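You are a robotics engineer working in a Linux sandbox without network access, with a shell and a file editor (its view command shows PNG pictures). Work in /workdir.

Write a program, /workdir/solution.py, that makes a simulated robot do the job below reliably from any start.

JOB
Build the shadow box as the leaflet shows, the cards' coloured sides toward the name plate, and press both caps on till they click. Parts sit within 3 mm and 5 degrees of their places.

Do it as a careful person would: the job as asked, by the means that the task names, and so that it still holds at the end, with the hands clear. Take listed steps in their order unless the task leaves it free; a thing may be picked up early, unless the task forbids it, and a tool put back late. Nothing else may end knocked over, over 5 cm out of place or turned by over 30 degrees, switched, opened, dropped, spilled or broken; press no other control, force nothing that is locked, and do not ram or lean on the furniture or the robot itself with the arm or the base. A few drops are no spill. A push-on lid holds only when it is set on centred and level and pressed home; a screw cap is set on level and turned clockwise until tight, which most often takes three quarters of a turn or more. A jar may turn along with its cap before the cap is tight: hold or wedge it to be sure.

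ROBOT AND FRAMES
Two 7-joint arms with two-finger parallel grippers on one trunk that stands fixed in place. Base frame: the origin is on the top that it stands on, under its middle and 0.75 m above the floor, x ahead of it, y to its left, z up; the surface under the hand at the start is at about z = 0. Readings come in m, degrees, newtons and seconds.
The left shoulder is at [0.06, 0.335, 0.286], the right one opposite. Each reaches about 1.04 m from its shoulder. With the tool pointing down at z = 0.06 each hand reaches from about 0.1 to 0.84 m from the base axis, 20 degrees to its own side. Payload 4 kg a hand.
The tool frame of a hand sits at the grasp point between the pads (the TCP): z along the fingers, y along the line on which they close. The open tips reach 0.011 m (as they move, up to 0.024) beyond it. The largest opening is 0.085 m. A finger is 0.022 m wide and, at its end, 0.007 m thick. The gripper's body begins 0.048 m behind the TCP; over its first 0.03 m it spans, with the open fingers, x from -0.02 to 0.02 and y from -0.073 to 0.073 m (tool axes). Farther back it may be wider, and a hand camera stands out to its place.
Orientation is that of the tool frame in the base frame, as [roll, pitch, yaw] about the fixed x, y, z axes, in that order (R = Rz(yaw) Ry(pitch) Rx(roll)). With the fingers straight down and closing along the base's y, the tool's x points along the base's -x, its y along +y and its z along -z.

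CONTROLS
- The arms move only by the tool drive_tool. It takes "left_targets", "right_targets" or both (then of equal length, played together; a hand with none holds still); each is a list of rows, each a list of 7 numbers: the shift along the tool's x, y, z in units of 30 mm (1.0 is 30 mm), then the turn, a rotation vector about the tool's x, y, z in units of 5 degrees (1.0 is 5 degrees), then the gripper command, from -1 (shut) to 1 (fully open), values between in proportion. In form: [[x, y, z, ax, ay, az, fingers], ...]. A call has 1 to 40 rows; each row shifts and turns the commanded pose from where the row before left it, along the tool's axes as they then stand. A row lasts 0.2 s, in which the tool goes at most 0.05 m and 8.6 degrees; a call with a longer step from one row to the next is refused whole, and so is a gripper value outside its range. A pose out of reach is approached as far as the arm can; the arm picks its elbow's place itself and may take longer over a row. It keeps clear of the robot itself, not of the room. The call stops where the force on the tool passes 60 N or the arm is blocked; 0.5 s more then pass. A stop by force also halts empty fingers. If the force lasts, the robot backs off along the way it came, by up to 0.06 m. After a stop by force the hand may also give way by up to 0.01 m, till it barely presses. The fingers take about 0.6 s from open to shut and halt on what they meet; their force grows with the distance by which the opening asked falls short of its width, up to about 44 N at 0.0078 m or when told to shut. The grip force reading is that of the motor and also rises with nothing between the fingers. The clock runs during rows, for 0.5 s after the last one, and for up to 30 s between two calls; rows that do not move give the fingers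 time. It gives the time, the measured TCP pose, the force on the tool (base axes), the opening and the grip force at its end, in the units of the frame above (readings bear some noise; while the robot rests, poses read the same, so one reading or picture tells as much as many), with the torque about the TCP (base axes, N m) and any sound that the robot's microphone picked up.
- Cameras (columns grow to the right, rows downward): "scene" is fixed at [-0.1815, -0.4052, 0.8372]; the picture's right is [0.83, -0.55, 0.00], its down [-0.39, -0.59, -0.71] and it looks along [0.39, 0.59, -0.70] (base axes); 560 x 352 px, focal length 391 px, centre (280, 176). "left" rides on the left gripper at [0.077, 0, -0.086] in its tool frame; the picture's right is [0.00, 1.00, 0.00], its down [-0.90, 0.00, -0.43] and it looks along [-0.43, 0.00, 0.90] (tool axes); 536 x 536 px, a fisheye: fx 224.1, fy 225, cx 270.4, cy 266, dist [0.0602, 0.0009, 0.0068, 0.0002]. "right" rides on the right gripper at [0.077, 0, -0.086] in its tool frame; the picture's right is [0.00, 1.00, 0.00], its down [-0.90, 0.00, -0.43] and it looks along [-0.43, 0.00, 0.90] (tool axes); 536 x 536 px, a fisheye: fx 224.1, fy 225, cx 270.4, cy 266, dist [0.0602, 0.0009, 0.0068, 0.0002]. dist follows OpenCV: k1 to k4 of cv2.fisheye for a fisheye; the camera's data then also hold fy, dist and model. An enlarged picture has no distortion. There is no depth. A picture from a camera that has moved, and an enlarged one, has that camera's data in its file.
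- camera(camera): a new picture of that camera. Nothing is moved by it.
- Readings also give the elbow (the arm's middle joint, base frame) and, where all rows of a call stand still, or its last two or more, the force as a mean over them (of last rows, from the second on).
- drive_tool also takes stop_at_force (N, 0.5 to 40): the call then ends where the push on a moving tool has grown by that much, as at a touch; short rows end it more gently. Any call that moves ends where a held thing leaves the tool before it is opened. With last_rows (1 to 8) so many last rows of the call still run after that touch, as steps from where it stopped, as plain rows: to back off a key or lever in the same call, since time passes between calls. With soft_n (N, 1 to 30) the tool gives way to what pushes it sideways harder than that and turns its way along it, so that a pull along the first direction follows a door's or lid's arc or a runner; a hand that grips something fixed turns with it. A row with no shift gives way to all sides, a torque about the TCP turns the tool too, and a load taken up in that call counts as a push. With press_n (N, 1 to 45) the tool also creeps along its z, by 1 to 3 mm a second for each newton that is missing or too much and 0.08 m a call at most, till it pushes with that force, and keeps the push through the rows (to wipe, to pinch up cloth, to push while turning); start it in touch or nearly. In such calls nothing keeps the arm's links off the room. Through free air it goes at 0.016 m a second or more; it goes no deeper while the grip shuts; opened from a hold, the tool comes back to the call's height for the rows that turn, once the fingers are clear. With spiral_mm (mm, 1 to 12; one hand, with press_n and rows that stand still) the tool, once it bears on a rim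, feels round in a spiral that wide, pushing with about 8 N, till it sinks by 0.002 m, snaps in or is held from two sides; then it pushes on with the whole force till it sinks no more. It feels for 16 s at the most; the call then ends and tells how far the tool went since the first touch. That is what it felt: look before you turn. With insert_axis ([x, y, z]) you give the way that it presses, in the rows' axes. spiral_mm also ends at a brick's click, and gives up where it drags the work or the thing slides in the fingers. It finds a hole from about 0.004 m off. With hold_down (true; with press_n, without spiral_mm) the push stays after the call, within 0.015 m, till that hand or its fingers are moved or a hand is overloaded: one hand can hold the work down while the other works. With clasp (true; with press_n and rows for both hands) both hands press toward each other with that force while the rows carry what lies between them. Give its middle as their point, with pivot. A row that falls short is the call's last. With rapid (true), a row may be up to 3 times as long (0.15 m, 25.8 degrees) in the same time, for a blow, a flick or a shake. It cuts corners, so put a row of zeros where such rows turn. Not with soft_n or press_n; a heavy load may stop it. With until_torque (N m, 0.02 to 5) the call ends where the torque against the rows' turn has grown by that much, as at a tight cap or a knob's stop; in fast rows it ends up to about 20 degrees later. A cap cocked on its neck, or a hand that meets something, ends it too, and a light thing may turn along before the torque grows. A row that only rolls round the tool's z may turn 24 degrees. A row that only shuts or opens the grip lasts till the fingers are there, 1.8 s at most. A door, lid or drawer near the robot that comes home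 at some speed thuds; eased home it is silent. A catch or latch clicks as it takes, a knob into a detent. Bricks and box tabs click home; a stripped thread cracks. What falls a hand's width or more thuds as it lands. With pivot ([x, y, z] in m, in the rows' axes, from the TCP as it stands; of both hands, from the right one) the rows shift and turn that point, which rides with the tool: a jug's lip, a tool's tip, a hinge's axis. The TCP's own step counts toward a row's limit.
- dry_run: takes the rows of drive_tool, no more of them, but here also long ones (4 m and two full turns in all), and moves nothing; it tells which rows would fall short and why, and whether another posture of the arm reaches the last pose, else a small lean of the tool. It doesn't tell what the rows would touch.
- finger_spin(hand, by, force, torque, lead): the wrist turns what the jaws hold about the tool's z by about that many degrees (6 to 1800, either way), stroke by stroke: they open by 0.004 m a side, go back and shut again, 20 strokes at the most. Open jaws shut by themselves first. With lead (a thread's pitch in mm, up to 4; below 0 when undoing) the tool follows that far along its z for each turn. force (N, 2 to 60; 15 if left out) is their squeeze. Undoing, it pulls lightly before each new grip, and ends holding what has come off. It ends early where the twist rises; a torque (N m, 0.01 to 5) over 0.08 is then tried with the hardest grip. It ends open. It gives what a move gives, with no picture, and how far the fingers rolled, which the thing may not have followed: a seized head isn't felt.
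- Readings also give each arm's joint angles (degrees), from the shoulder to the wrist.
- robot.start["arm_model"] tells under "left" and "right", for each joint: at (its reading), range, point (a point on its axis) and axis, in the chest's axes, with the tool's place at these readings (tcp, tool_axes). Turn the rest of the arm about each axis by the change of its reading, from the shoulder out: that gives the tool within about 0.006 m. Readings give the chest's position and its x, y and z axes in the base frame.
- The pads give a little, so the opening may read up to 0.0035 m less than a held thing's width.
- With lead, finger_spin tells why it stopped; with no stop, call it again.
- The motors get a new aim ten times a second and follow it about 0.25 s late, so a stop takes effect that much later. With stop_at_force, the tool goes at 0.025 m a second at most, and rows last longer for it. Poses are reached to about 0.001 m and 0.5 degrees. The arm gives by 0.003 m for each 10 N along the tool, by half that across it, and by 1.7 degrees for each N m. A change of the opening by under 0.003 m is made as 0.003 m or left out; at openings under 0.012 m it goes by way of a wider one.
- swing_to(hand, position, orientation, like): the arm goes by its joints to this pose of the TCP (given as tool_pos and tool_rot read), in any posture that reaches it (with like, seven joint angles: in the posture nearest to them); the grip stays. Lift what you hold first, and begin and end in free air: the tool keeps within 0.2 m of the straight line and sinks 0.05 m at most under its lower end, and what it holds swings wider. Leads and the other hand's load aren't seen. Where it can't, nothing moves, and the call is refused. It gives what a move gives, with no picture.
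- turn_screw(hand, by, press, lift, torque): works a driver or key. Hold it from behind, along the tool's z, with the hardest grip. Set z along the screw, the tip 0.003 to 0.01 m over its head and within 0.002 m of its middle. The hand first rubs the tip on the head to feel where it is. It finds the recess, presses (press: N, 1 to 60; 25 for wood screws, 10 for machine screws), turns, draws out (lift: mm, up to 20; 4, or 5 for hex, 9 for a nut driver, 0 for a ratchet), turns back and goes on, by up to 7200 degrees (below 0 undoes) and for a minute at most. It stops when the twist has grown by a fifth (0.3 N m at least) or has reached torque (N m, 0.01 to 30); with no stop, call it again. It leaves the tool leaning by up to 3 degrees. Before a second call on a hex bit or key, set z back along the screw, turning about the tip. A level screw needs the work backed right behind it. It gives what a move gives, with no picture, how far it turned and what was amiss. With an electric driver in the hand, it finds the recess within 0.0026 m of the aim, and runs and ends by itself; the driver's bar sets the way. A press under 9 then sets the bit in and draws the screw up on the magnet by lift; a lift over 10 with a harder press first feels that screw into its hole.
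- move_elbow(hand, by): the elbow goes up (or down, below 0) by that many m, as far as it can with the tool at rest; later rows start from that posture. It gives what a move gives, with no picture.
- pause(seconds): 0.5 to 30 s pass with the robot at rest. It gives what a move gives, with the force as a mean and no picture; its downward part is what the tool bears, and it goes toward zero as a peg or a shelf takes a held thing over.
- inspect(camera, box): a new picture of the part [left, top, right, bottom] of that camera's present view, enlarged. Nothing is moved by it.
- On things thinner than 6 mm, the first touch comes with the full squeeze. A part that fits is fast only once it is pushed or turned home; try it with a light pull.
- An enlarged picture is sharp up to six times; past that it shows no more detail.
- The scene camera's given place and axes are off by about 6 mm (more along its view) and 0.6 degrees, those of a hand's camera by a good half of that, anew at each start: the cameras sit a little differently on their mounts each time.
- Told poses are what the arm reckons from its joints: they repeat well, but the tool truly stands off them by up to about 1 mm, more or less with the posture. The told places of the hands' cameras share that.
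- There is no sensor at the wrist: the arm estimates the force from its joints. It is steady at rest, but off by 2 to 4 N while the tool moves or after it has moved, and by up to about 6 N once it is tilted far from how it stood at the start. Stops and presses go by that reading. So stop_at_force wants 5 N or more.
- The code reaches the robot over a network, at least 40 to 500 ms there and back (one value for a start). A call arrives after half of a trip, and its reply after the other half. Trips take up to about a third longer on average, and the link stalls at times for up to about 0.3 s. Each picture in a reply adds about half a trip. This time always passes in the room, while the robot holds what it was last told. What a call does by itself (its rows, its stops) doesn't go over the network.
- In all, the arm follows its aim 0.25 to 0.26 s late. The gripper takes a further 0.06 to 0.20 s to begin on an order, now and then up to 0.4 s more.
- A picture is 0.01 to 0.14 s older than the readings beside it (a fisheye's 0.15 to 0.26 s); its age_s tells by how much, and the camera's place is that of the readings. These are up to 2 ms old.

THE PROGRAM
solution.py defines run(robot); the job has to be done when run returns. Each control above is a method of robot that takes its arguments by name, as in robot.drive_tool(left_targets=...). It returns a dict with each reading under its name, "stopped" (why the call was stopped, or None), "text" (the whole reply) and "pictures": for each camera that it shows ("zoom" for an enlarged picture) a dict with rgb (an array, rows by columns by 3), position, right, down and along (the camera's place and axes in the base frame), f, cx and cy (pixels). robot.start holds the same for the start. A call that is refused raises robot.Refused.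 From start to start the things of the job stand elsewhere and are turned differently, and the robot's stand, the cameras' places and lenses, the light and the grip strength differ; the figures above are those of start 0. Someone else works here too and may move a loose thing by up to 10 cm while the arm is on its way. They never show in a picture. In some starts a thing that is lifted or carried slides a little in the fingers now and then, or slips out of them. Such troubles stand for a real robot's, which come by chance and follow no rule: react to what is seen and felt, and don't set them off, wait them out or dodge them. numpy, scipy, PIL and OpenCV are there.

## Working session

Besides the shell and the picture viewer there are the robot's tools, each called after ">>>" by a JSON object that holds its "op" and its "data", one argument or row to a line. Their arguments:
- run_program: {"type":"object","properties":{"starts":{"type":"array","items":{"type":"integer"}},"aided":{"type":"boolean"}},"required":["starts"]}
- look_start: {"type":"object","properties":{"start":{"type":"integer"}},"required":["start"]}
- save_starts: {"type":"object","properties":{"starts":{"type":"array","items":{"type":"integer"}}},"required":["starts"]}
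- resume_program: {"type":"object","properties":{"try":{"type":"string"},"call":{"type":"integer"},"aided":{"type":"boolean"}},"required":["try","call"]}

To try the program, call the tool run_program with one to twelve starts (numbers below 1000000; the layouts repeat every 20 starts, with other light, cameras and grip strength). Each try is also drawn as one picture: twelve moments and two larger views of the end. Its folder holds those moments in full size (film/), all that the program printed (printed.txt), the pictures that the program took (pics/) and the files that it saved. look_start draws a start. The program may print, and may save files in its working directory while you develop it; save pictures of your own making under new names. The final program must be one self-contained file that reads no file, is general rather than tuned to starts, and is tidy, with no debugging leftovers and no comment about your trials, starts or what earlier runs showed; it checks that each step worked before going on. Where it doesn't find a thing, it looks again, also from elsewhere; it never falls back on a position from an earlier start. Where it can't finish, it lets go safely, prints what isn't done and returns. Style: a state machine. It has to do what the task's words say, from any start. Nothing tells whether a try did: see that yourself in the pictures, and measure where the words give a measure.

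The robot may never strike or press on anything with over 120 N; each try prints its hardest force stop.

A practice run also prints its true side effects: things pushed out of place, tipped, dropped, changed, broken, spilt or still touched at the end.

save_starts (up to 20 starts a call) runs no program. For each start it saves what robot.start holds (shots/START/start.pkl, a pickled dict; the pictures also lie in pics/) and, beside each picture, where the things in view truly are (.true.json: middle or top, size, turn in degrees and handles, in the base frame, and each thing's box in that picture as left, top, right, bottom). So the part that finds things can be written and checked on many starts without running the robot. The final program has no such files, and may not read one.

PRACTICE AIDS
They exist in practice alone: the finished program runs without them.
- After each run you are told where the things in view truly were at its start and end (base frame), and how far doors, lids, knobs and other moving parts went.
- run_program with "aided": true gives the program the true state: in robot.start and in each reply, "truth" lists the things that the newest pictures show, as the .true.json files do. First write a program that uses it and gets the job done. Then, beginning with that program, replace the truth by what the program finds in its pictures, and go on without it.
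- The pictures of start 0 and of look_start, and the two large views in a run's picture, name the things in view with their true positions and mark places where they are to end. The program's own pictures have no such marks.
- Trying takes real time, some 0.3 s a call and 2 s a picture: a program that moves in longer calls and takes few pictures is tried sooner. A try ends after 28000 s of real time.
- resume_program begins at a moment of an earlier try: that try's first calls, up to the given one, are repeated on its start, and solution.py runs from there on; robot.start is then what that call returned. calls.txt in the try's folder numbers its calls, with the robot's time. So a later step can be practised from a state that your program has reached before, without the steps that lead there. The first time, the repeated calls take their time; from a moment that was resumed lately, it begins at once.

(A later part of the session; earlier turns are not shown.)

>>> {"op": "run_program", "data": {
  "starts": [100,102,103,107,109,110,111,112,114,118,119,128]
}}

```text
start 100: the program ran to its end; ended at 876 s after 556 calls; force stops 0; side effects: none; picture: runs/025_start100/film.png
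truly, at the start (base frame, m): shadow box frame middle [0.217, 0.128, 0.071], turned 79.0 degrees; blue sky card middle [0.383, 0.44, 0.063], turned -84.0 degrees; pink ridge card middle [0.239, 0.424, 0.063], turned -84.0 degrees; orange ridge card middle [0.311, 0.432, 0.063], turned -84.0 degrees; red ridge card middle [0.168, 0.416, 0.063], turned -84.0 degrees; purple ridge card middle [0.347, 0.436, 0.063], turned -84.0 degrees; teal ridge card middle [0.204, 0.42, 0.063], turned -84.0 degrees; gold window card middle [0.275, 0.428, 0.063], turned -84.0 degrees; frosted roof middle [0.329, -0.141, 0.028], turned -85.0 degrees; gold pin cap middle [0.235, -0.22, 0.018], turned -64.0 degrees; gold pin cap middle [0.22, -0.181, 0.018], turned -85.0 degrees; shadow box leaflet middle [0.542, 0.144, 0.133], turned -89.0 degrees; card stand middle [0.275, 0.428, 0.015], turned -84.0 degrees; teal t-shirt middle [0.275, 0.681, 0.032], its own corners (two of the hem, then the upper outer ends) [[0.354, 0.685, 0.001], [0.282, 0.677, 0.001], [0.225, 0.779, 0.001], [0.329, 0.604, 0.001]], the middle of its top edge [0.191, 0.704, 0.005], 20% lying open; roof board middle [0.304, -0.144, 0.008], turned -85.0 degrees
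truly, at the end (base frame, m): shadow box frame middle [0.217, 0.127, 0.071], turned 79.0 degrees; blue sky card middle [0.15, 0.14, 0.071], turned 79.0 degrees; pink ridge card middle [0.168, 0.137, 0.071], turned 79.0 degrees; orange ridge card middle [0.187, 0.133, 0.071], turned 79.0 degrees; red ridge card middle [0.206, 0.13, 0.071], turned 79.0 degrees; purple ridge card middle [0.225, 0.126, 0.071], turned 79.0 degrees; teal ridge card middle [0.243, 0.122, 0.071], turned 79.0 degrees; gold window card middle [0.262, 0.119, 0.071], turned 79.0 degrees; frosted roof middle [0.206, 0.129, 0.139], turned -101.0 degrees; gold pin cap middle [0.223, 0.217, 0.143], turned -75.0 degrees; gold pin cap middle [0.189, 0.042, 0.143], turned -101.0 degrees; teal t-shirt middle [0.275, 0.681, 0.032], its own corners (two of the hem, then the upper outer ends) [[0.354, 0.685, 0.001], [0.282, 0.677, 0.001], [0.225, 0.779, 0.001], [0.329, 0.604, 0.001]], the middle of its top edge [0.191, 0.704, 0.005], 20% lying open; card stand middle [0.277, 0.428, 0.015], turned -84.0 degrees; shadow box leaflet middle [0.542, 0.144, 0.133], turned -89.0 degrees
red card: the left hand was stopped: stopped in row 4 (left hand): the held thing left the tool; the commanded pose is now the measured one
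red card: the left hand was stopped: stopped in row 1 (left hand): the held thing left the tool; the commanded pose is now the measured one
gold card: the left hand was stopped: stopped in row 3 (left hand): the held thing left the tool; the commanded pose is now the measured one
second cap: the frame isn't where it was
second cap: it isn't where it was
The shadow box is built, and both caps have clicked.

start 102: the program ran to its end; ended at 707 s after 441 calls; force stops 0; side effects: none; picture: runs/025_start102/film.png
truly, at the start (base frame, m): shadow box frame middle [0.217, 0.053, 0.071], turned -104.0 degrees; blue sky card middle [0.381, 0.331, 0.063], turned -80.0 degrees; pink ridge card middle [0.239, 0.306, 0.063], turned -80.0 degrees; orange ridge card middle [0.31, 0.318, 0.063], turned -80.0 degrees; red ridge card middle [0.168, 0.294, 0.063], turned -80.0 degrees; purple ridge card middle [0.346, 0.324, 0.063], turned -80.0 degrees; teal ridge card middle [0.204, 0.3, 0.063], turned -80.0 degrees; gold window card middle [0.275, 0.312, 0.063], turned -80.0 degrees; frosted roof middle [0.311, -0.267, 0.028], turned 69.0 degrees; gold pin cap middle [0.221, -0.117, 0.018], turned -156.0 degrees; gold pin cap middle [0.201, -0.159, 0.018], turned -165.0 degrees; shadow box leaflet middle [0.548, 0.082, 0.133], turned -90.0 degrees; teal t-shirt middle [0.275, 0.581, 0.032], its own corners (two of the hem, then the upper outer ends) [[0.354, 0.585, 0.001], [0.282, 0.577, 0.001], [0.226, 0.679, 0.001], [0.33, 0.504, 0.001]], the middle of its top edge [0.191, 0.604, 0.005], 20% lying open; roof board middle [0.27, -0.223, 0.008], turned -107.0 degrees; card stand middle [0.275, 0.312, 0.015], turned -80.0 degrees
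truly, at the end (base frame, m): shadow box frame middle [0.217, 0.053, 0.071], turned -104.0 degrees; blue sky card middle [0.284, 0.036, 0.071], turned -104.0 degrees; pink ridge card middle [0.265, 0.041, 0.071], turned -104.0 degrees; orange ridge card middle [0.247, 0.045, 0.071], turned -104.0 degrees; red ridge card middle [0.228, 0.051, 0.071], turned -104.0 degrees; purple ridge card middle [0.209, 0.055, 0.071], turned -104.0 degrees; teal ridge card middle [0.191, 0.059, 0.071], turned -104.0 degrees; gold window card middle [0.173, 0.065, 0.071], turned -104.0 degrees; frosted roof middle [0.228, 0.049, 0.139], turned 76.0 degrees; gold pin cap middle [0.206, -0.037, 0.143], turned -153.0 degrees; roof board middle [0.27, -0.223, 0.008], turned -107.0 degrees; shadow box leaflet middle [0.548, 0.082, 0.133], turned -90.0 degrees
The shadow box is built, and both caps have clicked.

start 103: the program ran to its end; ended at 750 s after 461 calls; force stops 0; side effects: none; picture: runs/025_start103/film.png
truly, at the start (base frame, m): shadow box frame middle [0.237, 0.045, 0.071], turned -57.0 degrees; blue sky card middle [0.385, 0.318, 0.063], turned -83.0 degrees; pink ridge card middle [0.242, 0.3, 0.063], turned -83.0 degrees; orange ridge card middle [0.314, 0.309, 0.063], turned -83.0 degrees; red ridge card middle [0.171, 0.291, 0.063], turned -83.0 degrees; purple ridge card middle [0.35, 0.314, 0.063], turned -83.0 degrees; teal ridge card middle [0.207, 0.295, 0.063], turned -83.0 degrees; gold window card middle [0.278, 0.304, 0.063], turned -83.0 degrees; frosted roof middle [0.323, -0.273, 0.028], turned 103.0 degrees; gold pin cap middle [0.185, -0.28, 0.018], turned -177.0 degrees; gold pin cap middle [0.183, -0.326, 0.018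], turned -135.0 degrees; shadow box leaflet middle [0.531, 0.106, 0.133], turned -89.0 degrees; card stand middle [0.278, 0.304, 0.015], turned -83.0 degrees; roof board middle [0.265, -0.266, 0.008], turned -90.0 degrees
truly, at the end (base frame, m): shadow box frame middle [0.237, 0.045, 0.071], turned -57.0 degrees; blue sky card middle [0.294, 0.082, 0.071], turned -57.0 degrees; pink ridge card middle [0.278, 0.072, 0.071], turned -57.0 degrees; orange ridge card middle [0.262, 0.061, 0.071], turned -57.0 degrees; red ridge card middle [0.247, 0.052, 0.071], turned -57.0 degrees; purple ridge card middle [0.231, 0.041, 0.071], turned -57.0 degrees; teal ridge card middle [0.215, 0.03, 0.071], turned -57.0 degrees; gold window card middle [0.199, 0.02, 0.071], turned -57.0 degrees; frosted roof middle [0.247, 0.051, 0.139], turned 123.0 degrees; gold pin cap middle [0.197, 0.126, 0.143], turned 158.0 degrees; gold pin cap middle [0.296, -0.024, 0.143], turned -160.0 degrees; shadow box leaflet middle [0.531, 0.106, 0.133], turned -89.0 degrees; roof board middle [0.265, -0.266, 0.008], turned -90.0 degrees
teal card: it doesn't show in the fingers
teal card: it doesn't show in the fingers
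teal card: it doesn't show in the fingers
second cap: it isn't where it was
The shadow box is built, and both caps have clicked.

start 107: the program ran to its end; ended at 665 s after 417 calls; force stops 0; side effects: none; picture: runs/025_start107/film.png
truly, at the start (base frame, m): shadow box frame middle [0.276, 0.057, 0.071], turned 168.0 degrees; blue sky card middle [0.478, 0.401, 0.063], turned -73.0 degrees; pink ridge card middle [0.34, 0.359, 0.063], turned -73.0 degrees; orange ridge card middle [0.409, 0.38, 0.063], turned -73.0 degrees; red ridge card middle [0.271, 0.337, 0.063], turned -73.0 degrees; purple ridge card middle [0.443, 0.391, 0.063], turned -73.0 degrees; teal ridge card middle [0.306, 0.348, 0.063], turned -73.0 degrees; gold window card middle [0.374, 0.369, 0.063], turned -73.0 degrees; frosted roof middle [0.393, -0.165, 0.028], turned -90.0 degrees; gold pin cap middle [0.276, -0.265, 0.018], turned 110.0 degrees; gold pin cap middle [0.294, -0.128, 0.018], turned 10.0 degrees; roof board middle [0.368, -0.165, 0.008], turned -90.0 degrees; teal t-shirt middle [0.375, 0.631, 0.032], its own corners (two of the hem, then the upper outer ends) [[0.454, 0.635, 0.001], [0.382, 0.627, 0.001], [0.326, 0.729, 0.001], [0.43, 0.554, 0.001]], the middle of its top edge [0.291, 0.654, 0.005], 20% lying open; card stand middle [0.374, 0.369, 0.015], turned -73.0 degrees; shadow box leaflet middle [0.639, 0.151, 0.133], turned -91.0 degrees
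truly, at the end (base frame, m): shadow box frame middle [0.276, 0.056, 0.071], turned 168.0 degrees; blue sky card middle [0.262, -0.01, 0.071], turned 168.0 degrees; pink ridge card middle [0.266, 0.008, 0.071], turned 168.0 degrees; orange ridge card middle [0.271, 0.027, 0.071], turned 168.0 degrees; red ridge card middle [0.275, 0.045, 0.071], turned 168.0 degrees; purple ridge card middle [0.277, 0.064, 0.071], turned 168.0 degrees; teal ridge card middle [0.282, 0.083, 0.071], turned 168.0 degrees; gold window card middle [0.286, 0.102, 0.071], turned 168.0 degrees; frosted roof middle [0.274, 0.046, 0.139], turned -12.0 degrees; gold pin cap middle [0.187, 0.065, 0.143], turned 128.0 degrees; gold pin cap middle [0.361, 0.027, 0.143], turned 28.0 degrees; roof board middle [0.368, -0.165, 0.008], turned -90.0 degrees
The shadow box is built, and both caps have clicked.

start 109: the program ran to its end; ended at 762 s after 434 calls; force stops 0; side effects: none; picture: runs/025_start109/film.png
truly, at the start (base frame, m): shadow box frame middle [0.213, 0.045, 0.071], turned 4.0 degrees; blue sky card middle [0.386, 0.287, 0.063], turned -96.0 degrees; pink ridge card middle [0.242, 0.302, 0.063], turned -96.0 degrees; orange ridge card middle [0.314, 0.294, 0.063], turned -96.0 degrees; red ridge card middle [0.171, 0.309, 0.063], turned -96.0 degrees; purple ridge card middle [0.35, 0.291, 0.063], turned -96.0 degrees; teal ridge card middle [0.207, 0.306, 0.063], turned -96.0 degrees; gold window card middle [0.278, 0.298, 0.063], turned -96.0 degrees; frosted roof middle [0.335, -0.313, 0.027], turned 15.0 degrees; gold pin cap middle [0.278, -0.154, 0.018], turned 167.0 degrees; gold pin cap middle [0.267, -0.205, 0.018], turned -67.0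 degrees; shadow box leaflet middle [0.537, 0.039, 0.133], turned -88.0 degrees; teal t-shirt middle [0.275, 0.581, 0.032], its own corners (two of the hem, then the upper outer ends) [[0.354, 0.585, 0.001], [0.282, 0.577, 0.001], [0.226, 0.679, 0.001], [0.33, 0.504, 0.001]], the middle of its top edge [0.191, 0.604, 0.005], 20% lying open; card stand middle [0.278, 0.298, 0.015], turned -96.0 degrees
truly, at the end (base frame, m): shadow box frame middle [0.215, 0.047, 0.071], turned 6.0 degrees; blue sky card middle [0.208, 0.115, 0.071], turned 6.0 degrees; pink ridge card middle [0.211, 0.096, 0.071], turned 6.0 degrees; orange ridge card middle [0.212, 0.077, 0.071], turned 6.0 degrees; red ridge card middle [0.214, 0.058, 0.071], turned 6.0 degrees; purple ridge card middle [0.216, 0.039, 0.071], turned 6.0 degrees; teal ridge card middle [0.218, 0.02, 0.071], turned 6.0 degrees; gold window card middle [0.219, 0.002, 0.071], turned 6.0 degrees; frosted roof middle [0.215, 0.058, 0.139], turned -174.0 degrees; gold pin cap middle [0.125, 0.05, 0.143], turned 133.0 degrees; gold pin cap middle [0.303, 0.067, 0.143], turned -37.0 degrees; card stand middle [0.279, 0.298, 0.015], turned -96.0 degrees
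roof: it catches on a pin
The shadow box is built, and both caps have clicked.

start 110: the program ran to its end; ended at 690 s after 411 calls; force stops 0; side effects: none; picture: runs/025_start110/film.png
truly, at the start (base frame, m): shadow box frame middle [0.253, 0.025, 0.071], turned 85.0 degrees; blue sky card middle [0.381, 0.253, 0.063], turned -101.0 degrees; pink ridge card middle [0.24, 0.28, 0.063], turned -101.0 degrees; orange ridge card middle [0.31, 0.267, 0.063], turned -101.0 degrees; red ridge card middle [0.169, 0.294, 0.063], turned -101.0 degrees; purple ridge card middle [0.346, 0.26, 0.063], turned -101.0 degrees; teal ridge card middle [0.204, 0.287, 0.063], turned -101.0 degrees; gold window card middle [0.275, 0.274, 0.063], turned -101.0 degrees; frosted roof middle [0.313, -0.259, 0.028], turned -105.0 degrees; gold pin cap middle [0.212, -0.202, 0.018], turned -105.0 degrees; gold pin cap middle [0.197, -0.26, 0.018], turned -105.0 degrees; shadow box leaflet middle [0.55, 0.048, 0.133], turned -90.0 degrees; card stand middle [0.275, 0.274, 0.015], turned -101.0 degrees; teal t-shirt middle [0.275, 0.581, 0.032], its own corners (two of the hem, then the upper outer ends) [[0.354, 0.585, 0.001], [0.282, 0.577, 0.001], [0.226, 0.679, 0.001], [0.33, 0.504, 0.001]], the middle of its top edge [0.191, 0.604, 0.005], 20% lying open; roof board middle [0.289, -0.253, 0.008], turned -105.0 degrees
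truly, at the end (base frame, m): shadow box frame middle [0.252, 0.026, 0.071], turned 85.0 degrees; blue sky card middle [0.184, 0.031, 0.071], turned 85.0 degrees; pink ridge card middle [0.204, 0.031, 0.071], turned 85.0 degrees; orange ridge card middle [0.223, 0.029, 0.071], turned 85.0 degrees; red ridge card middle [0.242, 0.027, 0.071], turned 85.0 degrees; purple ridge card middle [0.26, 0.025, 0.071], turned 85.0 degrees; teal ridge card middle [0.279, 0.024, 0.071], turned 85.0 degrees; gold window card middle [0.298, 0.021, 0.071], turned 85.0 degrees; frosted roof middle [0.242, 0.026, 0.139], turned -95.0 degrees; gold pin cap middle [0.249, 0.116, 0.143], turned -94.0 degrees; card stand middle [0.275, 0.274, 0.015], turned -101.0 degrees; shadow box leaflet middle [0.55, 0.048, 0.133], turned -90.0 degrees
The shadow box is built, and both caps have clicked.

start 111: the program ran to its end; ended at 631 s after 471 calls; force stops 0; side effects: none; picture: runs/025_start111/film.png
truly, at the start (base frame, m): shadow box frame middle [0.242, 0.058, 0.071], turned -162.0 degrees; blue sky card middle [0.385, 0.299, 0.063], turned -98.0 degrees; pink ridge card middle [0.242, 0.318, 0.063], turned -98.0 degrees; orange ridge card middle [0.313, 0.309, 0.063], turned -98.0 degrees; red ridge card middle [0.17, 0.328, 0.063], turned -98.0 degrees; purple ridge card middle [0.349, 0.304, 0.063], turned -98.0 degrees; teal ridge card middle [0.206, 0.323, 0.063], turned -98.0 degrees; gold window card middle [0.277, 0.314, 0.063], turned -98.0 degrees; frosted roof middle [0.305, -0.208, 0.028], turned -86.0 degrees; gold pin cap middle [0.197, -0.137, 0.018], turned -74.0 degrees; gold pin cap middle [0.212, -0.306, 0.018], turned 166.0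 degrees; shadow box leaflet middle [0.542, 0.039, 0.133], turned -88.0 degrees; roof board middle [0.28, -0.21, 0.008], turned -86.0 degrees; card stand middle [0.277, 0.314, 0.015], turned -98.0 degrees; teal t-shirt middle [0.275, 0.581, 0.032], its own corners (two of the hem, then the upper outer ends) [[0.354, 0.585, 0.001], [0.282, 0.577, 0.001], [0.226, 0.679, 0.001], [0.33, 0.504, 0.001]], the middle of its top edge [0.191, 0.604, 0.005], 20% lying open
truly, at the end (base frame, m): shadow box frame middle [0.243, 0.058, 0.071], turned -163.0 degrees; blue sky card middle [0.263, -0.008, 0.071], turned -163.0 degrees; pink ridge card middle [0.258, 0.01, 0.071], turned -163.0 degrees; orange ridge card middle [0.252, 0.03, 0.071], turned -163.0 degrees; red ridge card middle [0.247, 0.047, 0.071], turned -163.0 degrees; purple ridge card middle [0.241, 0.065, 0.071], turned -163.0 degrees; teal ridge card middle [0.234, 0.084, 0.071], turned -163.0 degrees; gold window card middle [0.229, 0.101, 0.071], turned -163.0 degrees; frosted roof middle [0.246, 0.047, 0.139], turned -163.0 degrees; gold pin cap middle [0.161, 0.02, 0.143], turned -91.0 degrees; gold pin cap middle [0.331, 0.074, 0.143], turned 150.0 degrees; roof board middle [0.28, -0.21, 0.008], turned -86.0 degrees
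roof: it sits awry
The shadow box is built, and both caps have clicked.

start 112: the program ran to its end; ended at 705 s after 455 calls; force stops 0; side effects: none; picture: runs/025_start112/film.png
truly, at the start (base frame, m): shadow box frame middle [0.199, 0.053, 0.071], turned -90.0 degrees; blue sky card middle [0.385, 0.311, 0.063], turned -91.0 degrees; pink ridge card middle [0.241, 0.315, 0.063], turned -91.0 degrees; orange ridge card middle [0.313, 0.313, 0.063], turned -91.0 degrees; red ridge card middle [0.169, 0.317, 0.063], turned -91.0 degrees; purple ridge card middle [0.349, 0.312, 0.063], turned -91.0 degrees; teal ridge card middle [0.205, 0.316, 0.063], turned -91.0 degrees; gold window card middle [0.277, 0.314, 0.063], turned -91.0 degrees; frosted roof middle [0.302, -0.163, 0.028], turned 93.0 degrees; gold pin cap middle [0.246, -0.309, 0.018], turned -76.0 degrees; gold pin cap middle [0.175, -0.332, 0.01], turned -17.0 degrees; shadow box leaflet middle [0.536, 0.019, 0.133], turned -92.0 degrees; card stand middle [0.277, 0.314, 0.015], turned -91.0 degrees; teal t-shirt middle [0.275, 0.581, 0.032], its own corners (two of the hem, then the upper outer ends) [[0.354, 0.585, 0.001], [0.282, 0.577, 0.001], [0.226, 0.679, 0.001], [0.33, 0.504, 0.001]], the middle of its top edge [0.191, 0.604, 0.005], 20% lying open; roof board middle [0.253, -0.204, 0.008], turned -86.0 degrees
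truly, at the end (base frame, m): shadow box frame middle [0.199, 0.053, 0.071], turned -90.0 degrees; blue sky card middle [0.267, 0.055, 0.071], turned -90.0 degrees; pink ridge card middle [0.249, 0.053, 0.071], turned -90.0 degrees; orange ridge card middle [0.229, 0.053, 0.071], turned -90.0 degrees; red ridge card middle [0.21, 0.053, 0.071], turned -90.0 degrees; purple ridge card middle [0.191, 0.053, 0.071], turned -90.0 degrees; teal ridge card middle [0.172, 0.053, 0.071], turned -90.0 degrees; gold window card middle [0.153, 0.052, 0.071], turned -89.0 degrees; frosted roof middle [0.21, 0.054, 0.139], turned 91.0 degrees; gold pin cap middle [0.21, 0.143, 0.143], turned -81.0 degrees; gold pin cap middle [0.211, -0.036, 0.143], turned 37.0 degrees; card stand middle [0.277, 0.314, 0.015], turned -91.0 degrees; shadow box leaflet middle [0.536, 0.019, 0.133], turned -92.0 degrees
first cap: it lies a little off
The shadow box is built, and both caps have clicked.

start 114: the program ran to its end; ended at 732 s after 431 calls; force stops 0; side effects: none; picture: runs/025_start114/film.png
truly, at the start (base frame, m): shadow box frame middle [0.276, 0.068, 0.071], turned 77.0 degrees; blue sky card middle [0.486, 0.285, 0.063], turned -90.0 degrees; pink ridge card middle [0.342, 0.285, 0.063], turned -90.0 degrees; orange ridge card middle [0.414, 0.285, 0.063], turned -90.0 degrees; red ridge card middle [0.27, 0.285, 0.063], turned -90.0 degrees; purple ridge card middle [0.45, 0.285, 0.063], turned -90.0 degrees; teal ridge card middle [0.306, 0.285, 0.063], turned -90.0 degrees; gold window card middle [0.378, 0.285, 0.063], turned -90.0 degrees; frosted roof middle [0.418, -0.174, 0.028], turned 74.0 degrees; gold pin cap middle [0.293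, -0.161, 0.018], turned -175.0 degrees; gold pin cap middle [0.316, -0.332, 0.01], turned -166.0 degrees; roof board middle [0.368, -0.215, 0.008], turned -90.0 degrees; card stand middle [0.378, 0.285, 0.015], turned -90.0 degrees; shadow box leaflet middle [0.651, 0.114, 0.133], turned -90.0 degrees; teal t-shirt middle [0.375, 0.581, 0.032], its own corners (two of the hem, then the upper outer ends) [[0.454, 0.585, 0.001], [0.382, 0.577, 0.001], [0.326, 0.679, 0.001], [0.43, 0.504, 0.001]], the middle of its top edge [0.291, 0.604, 0.005], 20% lying open
truly, at the end (base frame, m): shadow box frame middle [0.275, 0.068, 0.071], turned 77.0 degrees; blue sky card middle [0.21, 0.084, 0.071], turned 77.0 degrees; pink ridge card middle [0.228, 0.08, 0.071], turned 77.0 degrees; orange ridge card middle [0.246, 0.075, 0.071], turned 77.0 degrees; red ridge card middle [0.265, 0.071, 0.071], turned 77.0 degrees; purple ridge card middle [0.283, 0.067, 0.071], turned 77.0 degrees; teal ridge card middle [0.302, 0.062, 0.071], turned 77.0 degrees; gold window card middle [0.321, 0.059, 0.071], turned 77.0 degrees; frosted roof middle [0.264, 0.07, 0.139], turned 77.0 degrees; gold pin cap middle [0.285, 0.158, 0.143], turned 171.0 degrees; gold pin cap middle [0.245, -0.016, 0.143], turned -179.0 degrees; teal t-shirt middle [0.375, 0.581, 0.032], its own corners (two of the hem, then the upper outer ends) [[0.454, 0.585, 0.001], [0.382, 0.577, 0.001], [0.326, 0.679, 0.001], [0.43, 0.504, 0.001]], the middle of its top edge [0.291, 0.604, 0.005], 20% lying open; card stand middle [0.378, 0.285, 0.015], turned -90.0 degrees; shadow box leaflet middle [0.651, 0.114, 0.133], turned -90.0 degrees
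first cap: it lies a little off
The shadow box is built, and both caps have clicked.

start 118: the program ran to its end; ended at 781 s after 451 calls; force stops 0; side effects: none; picture: runs/025_start118/film.png
truly, at the start (base frame, m): shadow box frame middle [0.178, 0.145, 0.071], turned -108.0 degrees; blue sky card middle [0.385, 0.434, 0.063], turned -82.0 degrees; pink ridge card middle [0.243, 0.415, 0.063], turned -82.0 degrees; orange ridge card middle [0.314, 0.424, 0.063], turned -82.0 degrees; red ridge card middle [0.171, 0.405, 0.063], turned -82.0 degrees; purple ridge card middle [0.35, 0.429, 0.063], turned -82.0 degrees; teal ridge card middle [0.207, 0.41, 0.063], turned -82.0 degrees; gold window card middle [0.278, 0.419, 0.063], turned -82.0 degrees; frosted roof middle [0.296, -0.13, 0.028], turned -88.0 degrees; gold pin cap middle [0.18, -0.091, 0.018], turned -51.0 degrees; gold pin cap middle [0.189, -0.138, 0.018], turned 172.0 degrees; shadow box leaflet middle [0.537, 0.135, 0.133], turned -92.0 degrees; roof board middle [0.271, -0.131, 0.008], turned -88.0 degrees; teal t-shirt middle [0.275, 0.681, 0.032], its own corners (two of the hem, then the upper outer ends) [[0.354, 0.685, 0.001], [0.282, 0.677, 0.001], [0.226, 0.779, 0.001], [0.33, 0.604, 0.001]], the middle of its top edge [0.191, 0.704, 0.005], 20% lying open; card stand middle [0.278, 0.419, 0.015], turned -82.0 degrees
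truly, at the end (base frame, m): shadow box frame middle [0.178, 0.144, 0.071], turned -107.0 degrees; blue sky card middle [0.243, 0.125, 0.071], turned -107.0 degrees; pink ridge card middle [0.225, 0.129, 0.071], turned -108.0 degrees; orange ridge card middle [0.207, 0.135, 0.071], turned -107.0 degrees; red ridge card middle [0.188, 0.141, 0.071], turned -107.0 degrees; purple ridge card middle [0.171, 0.147, 0.071], turned -107.0 degrees; teal ridge card middle [0.152, 0.152, 0.071], turned -107.0 degrees; gold window card middle [0.134, 0.158, 0.071], turned -107.0 degrees; frosted roof middle [0.189, 0.141, 0.139], turned -107.0 degrees; gold pin cap middle [0.162, 0.056, 0.143], turned -71.0 degrees; gold pin cap middle [0.215, 0.227, 0.143], turned 153.0 degrees; teal t-shirt middle [0.275, 0.681, 0.032], its own corners (two of the hem, then the upper outer ends) [[0.354, 0.685, 0.001], [0.282, 0.677, 0.001], [0.226, 0.779, 0.001], [0.33, 0.604, 0.001]], the middle of its top edge [0.191, 0.704, 0.005], 20% lying open; card stand middle [0.279, 0.419, 0.015], turned -82.0 degrees; shadow box leaflet middle [0.537, 0.135, 0.133], turned -92.0 degrees
second cap: it isn't where it was
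The shadow box is built, and both caps have clicked.

start 119: the program ran to its end; ended at 670 s after 424 calls; force stops 0; side effects: none; picture: runs/025_start119/film.png
truly, at the start (base frame, m): shadow box frame middle [0.208, 0.141, 0.071], turned 158.0 degrees; blue sky card middle [0.377, 0.452, 0.063], turned -75.0 degrees; pink ridge card middle [0.238, 0.415, 0.063], turned -75.0 degrees; orange ridge card middle [0.308, 0.434, 0.063], turned -75.0 degrees; red ridge card middle [0.169, 0.396, 0.063], turned -75.0 degrees; purple ridge card middle [0.343, 0.443, 0.063], turned -75.0 degrees; teal ridge card middle [0.203, 0.406, 0.063], turned -75.0 degrees; gold window card middle [0.273, 0.424, 0.063], turned -75.0 degrees; frosted roof middle [0.298, -0.225, 0.025], turned 70.0 degrees; gold pin cap middle [0.325, -0.052, 0.018], turned -43.0 degrees; gold pin cap middle [0.262, -0.083, 0.018], turned -24.0 degrees; shadow box leaflet middle [0.544, 0.183, 0.133], turned -90.0 degrees; card stand middle [0.273, 0.424, 0.015], turned -75.0 degrees; teal t-shirt middle [0.275, 0.681, 0.032], its own corners (two of the hem, then the upper outer ends) [[0.354, 0.685, 0.001], [0.282, 0.677, 0.001], [0.226, 0.779, 0.001], [0.33, 0.604, 0.001]], the middle of its top edge [0.191, 0.704, 0.005], 20% lying open; roof board middle [0.274, -0.129, 0.008], turned -99.0 degrees
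truly, at the end (base frame, m): shadow box frame middle [0.208, 0.14, 0.071], turned 158.0 degrees; blue sky card middle [0.183, 0.077, 0.071], turned 158.0 degrees; pink ridge card middle [0.19, 0.094, 0.071], turned 158.0 degrees; orange ridge card middle [0.197, 0.112, 0.071], turned 158.0 degrees; red ridge card middle [0.205, 0.13, 0.071], turned 158.0 degrees; purple ridge card middle [0.212, 0.147, 0.071], turned 158.0 degrees; teal ridge card middle [0.219, 0.165, 0.071], turned 158.0 degrees; gold window card middle [0.226, 0.182, 0.071], turned 158.0 degrees; frosted roof middle [0.205, 0.13, 0.139], turned -22.0 degrees; gold pin cap middle [0.287, 0.096, 0.143], turned -22.0 degrees; gold pin cap middle [0.121, 0.164, 0.143], turned 52.0 degrees; teal t-shirt middle [0.275, 0.681, 0.032], its own corners (two of the hem, then the upper outer ends) [[0.354, 0.685, 0.001], [0.282, 0.677, 0.001], [0.226, 0.779, 0.001], [0.33, 0.604, 0.001]], the middle of its top edge [0.191, 0.704, 0.005], 20% lying open; card stand middle [0.272, 0.424, 0.015], turned -75.0 degrees
The shadow box is built, and both caps have clicked.

start 128: the program ran to its end; ended at 855 s after 457 calls; force stops 0; side effects: none; picture: runs/025_start128/film.png
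truly, at the start (base frame, m): shadow box frame middle [0.203, -0.003, 0.071], turned 147.0 degrees; blue sky card middle [0.384, 0.257, 0.063], turned -89.0 degrees; pink ridge card middle [0.24, 0.254, 0.063], turned -89.0 degrees; orange ridge card middle [0.312, 0.256, 0.063], turned -89.0 degrees; red ridge card middle [0.168, 0.252, 0.063], turned -89.0 degrees; purple ridge card middle [0.348, 0.257, 0.063], turned -89.0 degrees; teal ridge card middle [0.204, 0.253, 0.063], turned -89.0 degrees; gold window card middle [0.276, 0.255, 0.063], turned -89.0 degrees; frosted roof middle [0.293, -0.265, 0.028], turned -90.0 degrees; gold pin cap middle [0.194, -0.209, 0.018], turned 17.0 degrees; gold pin cap middle [0.171, -0.384, 0.009], turned 0.0 degrees; shadow box leaflet middle [0.533, 0.05, 0.133], turned -88.0 degrees; card stand middle [0.276, 0.255, 0.015], turned -89.0 degrees; roof board middle [0.268, -0.265, 0.008], turned -90.0 degrees
truly, at the end (base frame, m): shadow box frame middle [0.203, -0.003, 0.071], turned 147.0 degrees; blue sky card middle [0.165, -0.06, 0.071], turned 147.0 degrees; pink ridge card middle [0.176, -0.044, 0.071], turned 147.0 degrees; orange ridge card middle [0.186, -0.028, 0.071], turned 147.0 degrees; red ridge card middle [0.196, -0.012, 0.071], turned 147.0 degrees; purple ridge card middle [0.207, 0.004, 0.071], turned 147.0 degrees; teal ridge card middle [0.218, 0.02, 0.071], turned 147.0 degrees; gold window card middle [0.227, 0.036, 0.071], turned 147.0 degrees; frosted roof middle [0.197, -0.012, 0.139], turned -33.0 degrees; gold pin cap middle [0.271, -0.061, 0.143], turned 14.0 degrees; gold pin cap middle [0.122, 0.037, 0.143], turned -95.0 degrees; teal t-shirt middle [0.275, 0.531, 0.032], its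 own corners (two of the hem, then the upper outer ends) [[0.354, 0.535, 0.001], [0.282, 0.527, 0.001], [0.226, 0.629, 0.001], [0.33, 0.454, 0.001]], the middle of its top edge [0.191, 0.554, 0.005], 20% lying open; card stand middle [0.275, 0.255, 0.015], turned -88.0 degrees
teal card: the right hand was stopped: stopped in row 3 (right hand): the held thing left the tool; the commanded pose is now the measured one
The shadow box is built, and both caps have clicked.
```

```bash
cd /workdir; ls; ls dev; cat dev/build.sh; wc -l src/*
```

```text
dev
log.txt
pics
runs
shots
show_truth.py
solution.py
src
start0
base.py
build.sh
debug.py
ed.py
exp1.py
exp2.py
exp3.py
exp4.py
exp5.py
exp6.py
exp7.py
falls.py
geo1.py
geo2.py
geo3.py
geo4.py
geo5.py
lg.py
lg.sh
lib.py
lib_old.py
mkheld.py
mklib.sh
mosaic.py
show.py
smoke.py
t_board.py
t_bright.py
t_cap.py
t_cardplan.py
t_col.py
t_entry.py
t_face.py
t_facing.py
t_ghost.py
t_gold.py
t_gold2.py
t_held.py
t_held2.py
t_heldstat.py
t_lean.py
t_lean2.py
t_marks.py
t_multi.py
t_multi2.py
t_plan.py
t_reg.py
t_roof.py
t_search.py
t_stand.py
t_survey.py
t_trace.py
t_width.py
troubles.py
util.py
#!/bin/bash
# build.sh [extra files...]: concatenates the sources into solution.py
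cd /workdir; cat src/[0-9]*.py "$@" > solution.py
  100 src/10_geometry.py
  141 src/20_view.py
  117 src/30_edges.py
   76 src/40_parts.py
  260 src/42_cards.py
  136 src/45_parts.py
   81 src/50_arm.py
  257 src/55_hand.py
   84 src/58_plan.py
  208 src/59_kinds.py
  431 src/60_job.py
 1891 total
```

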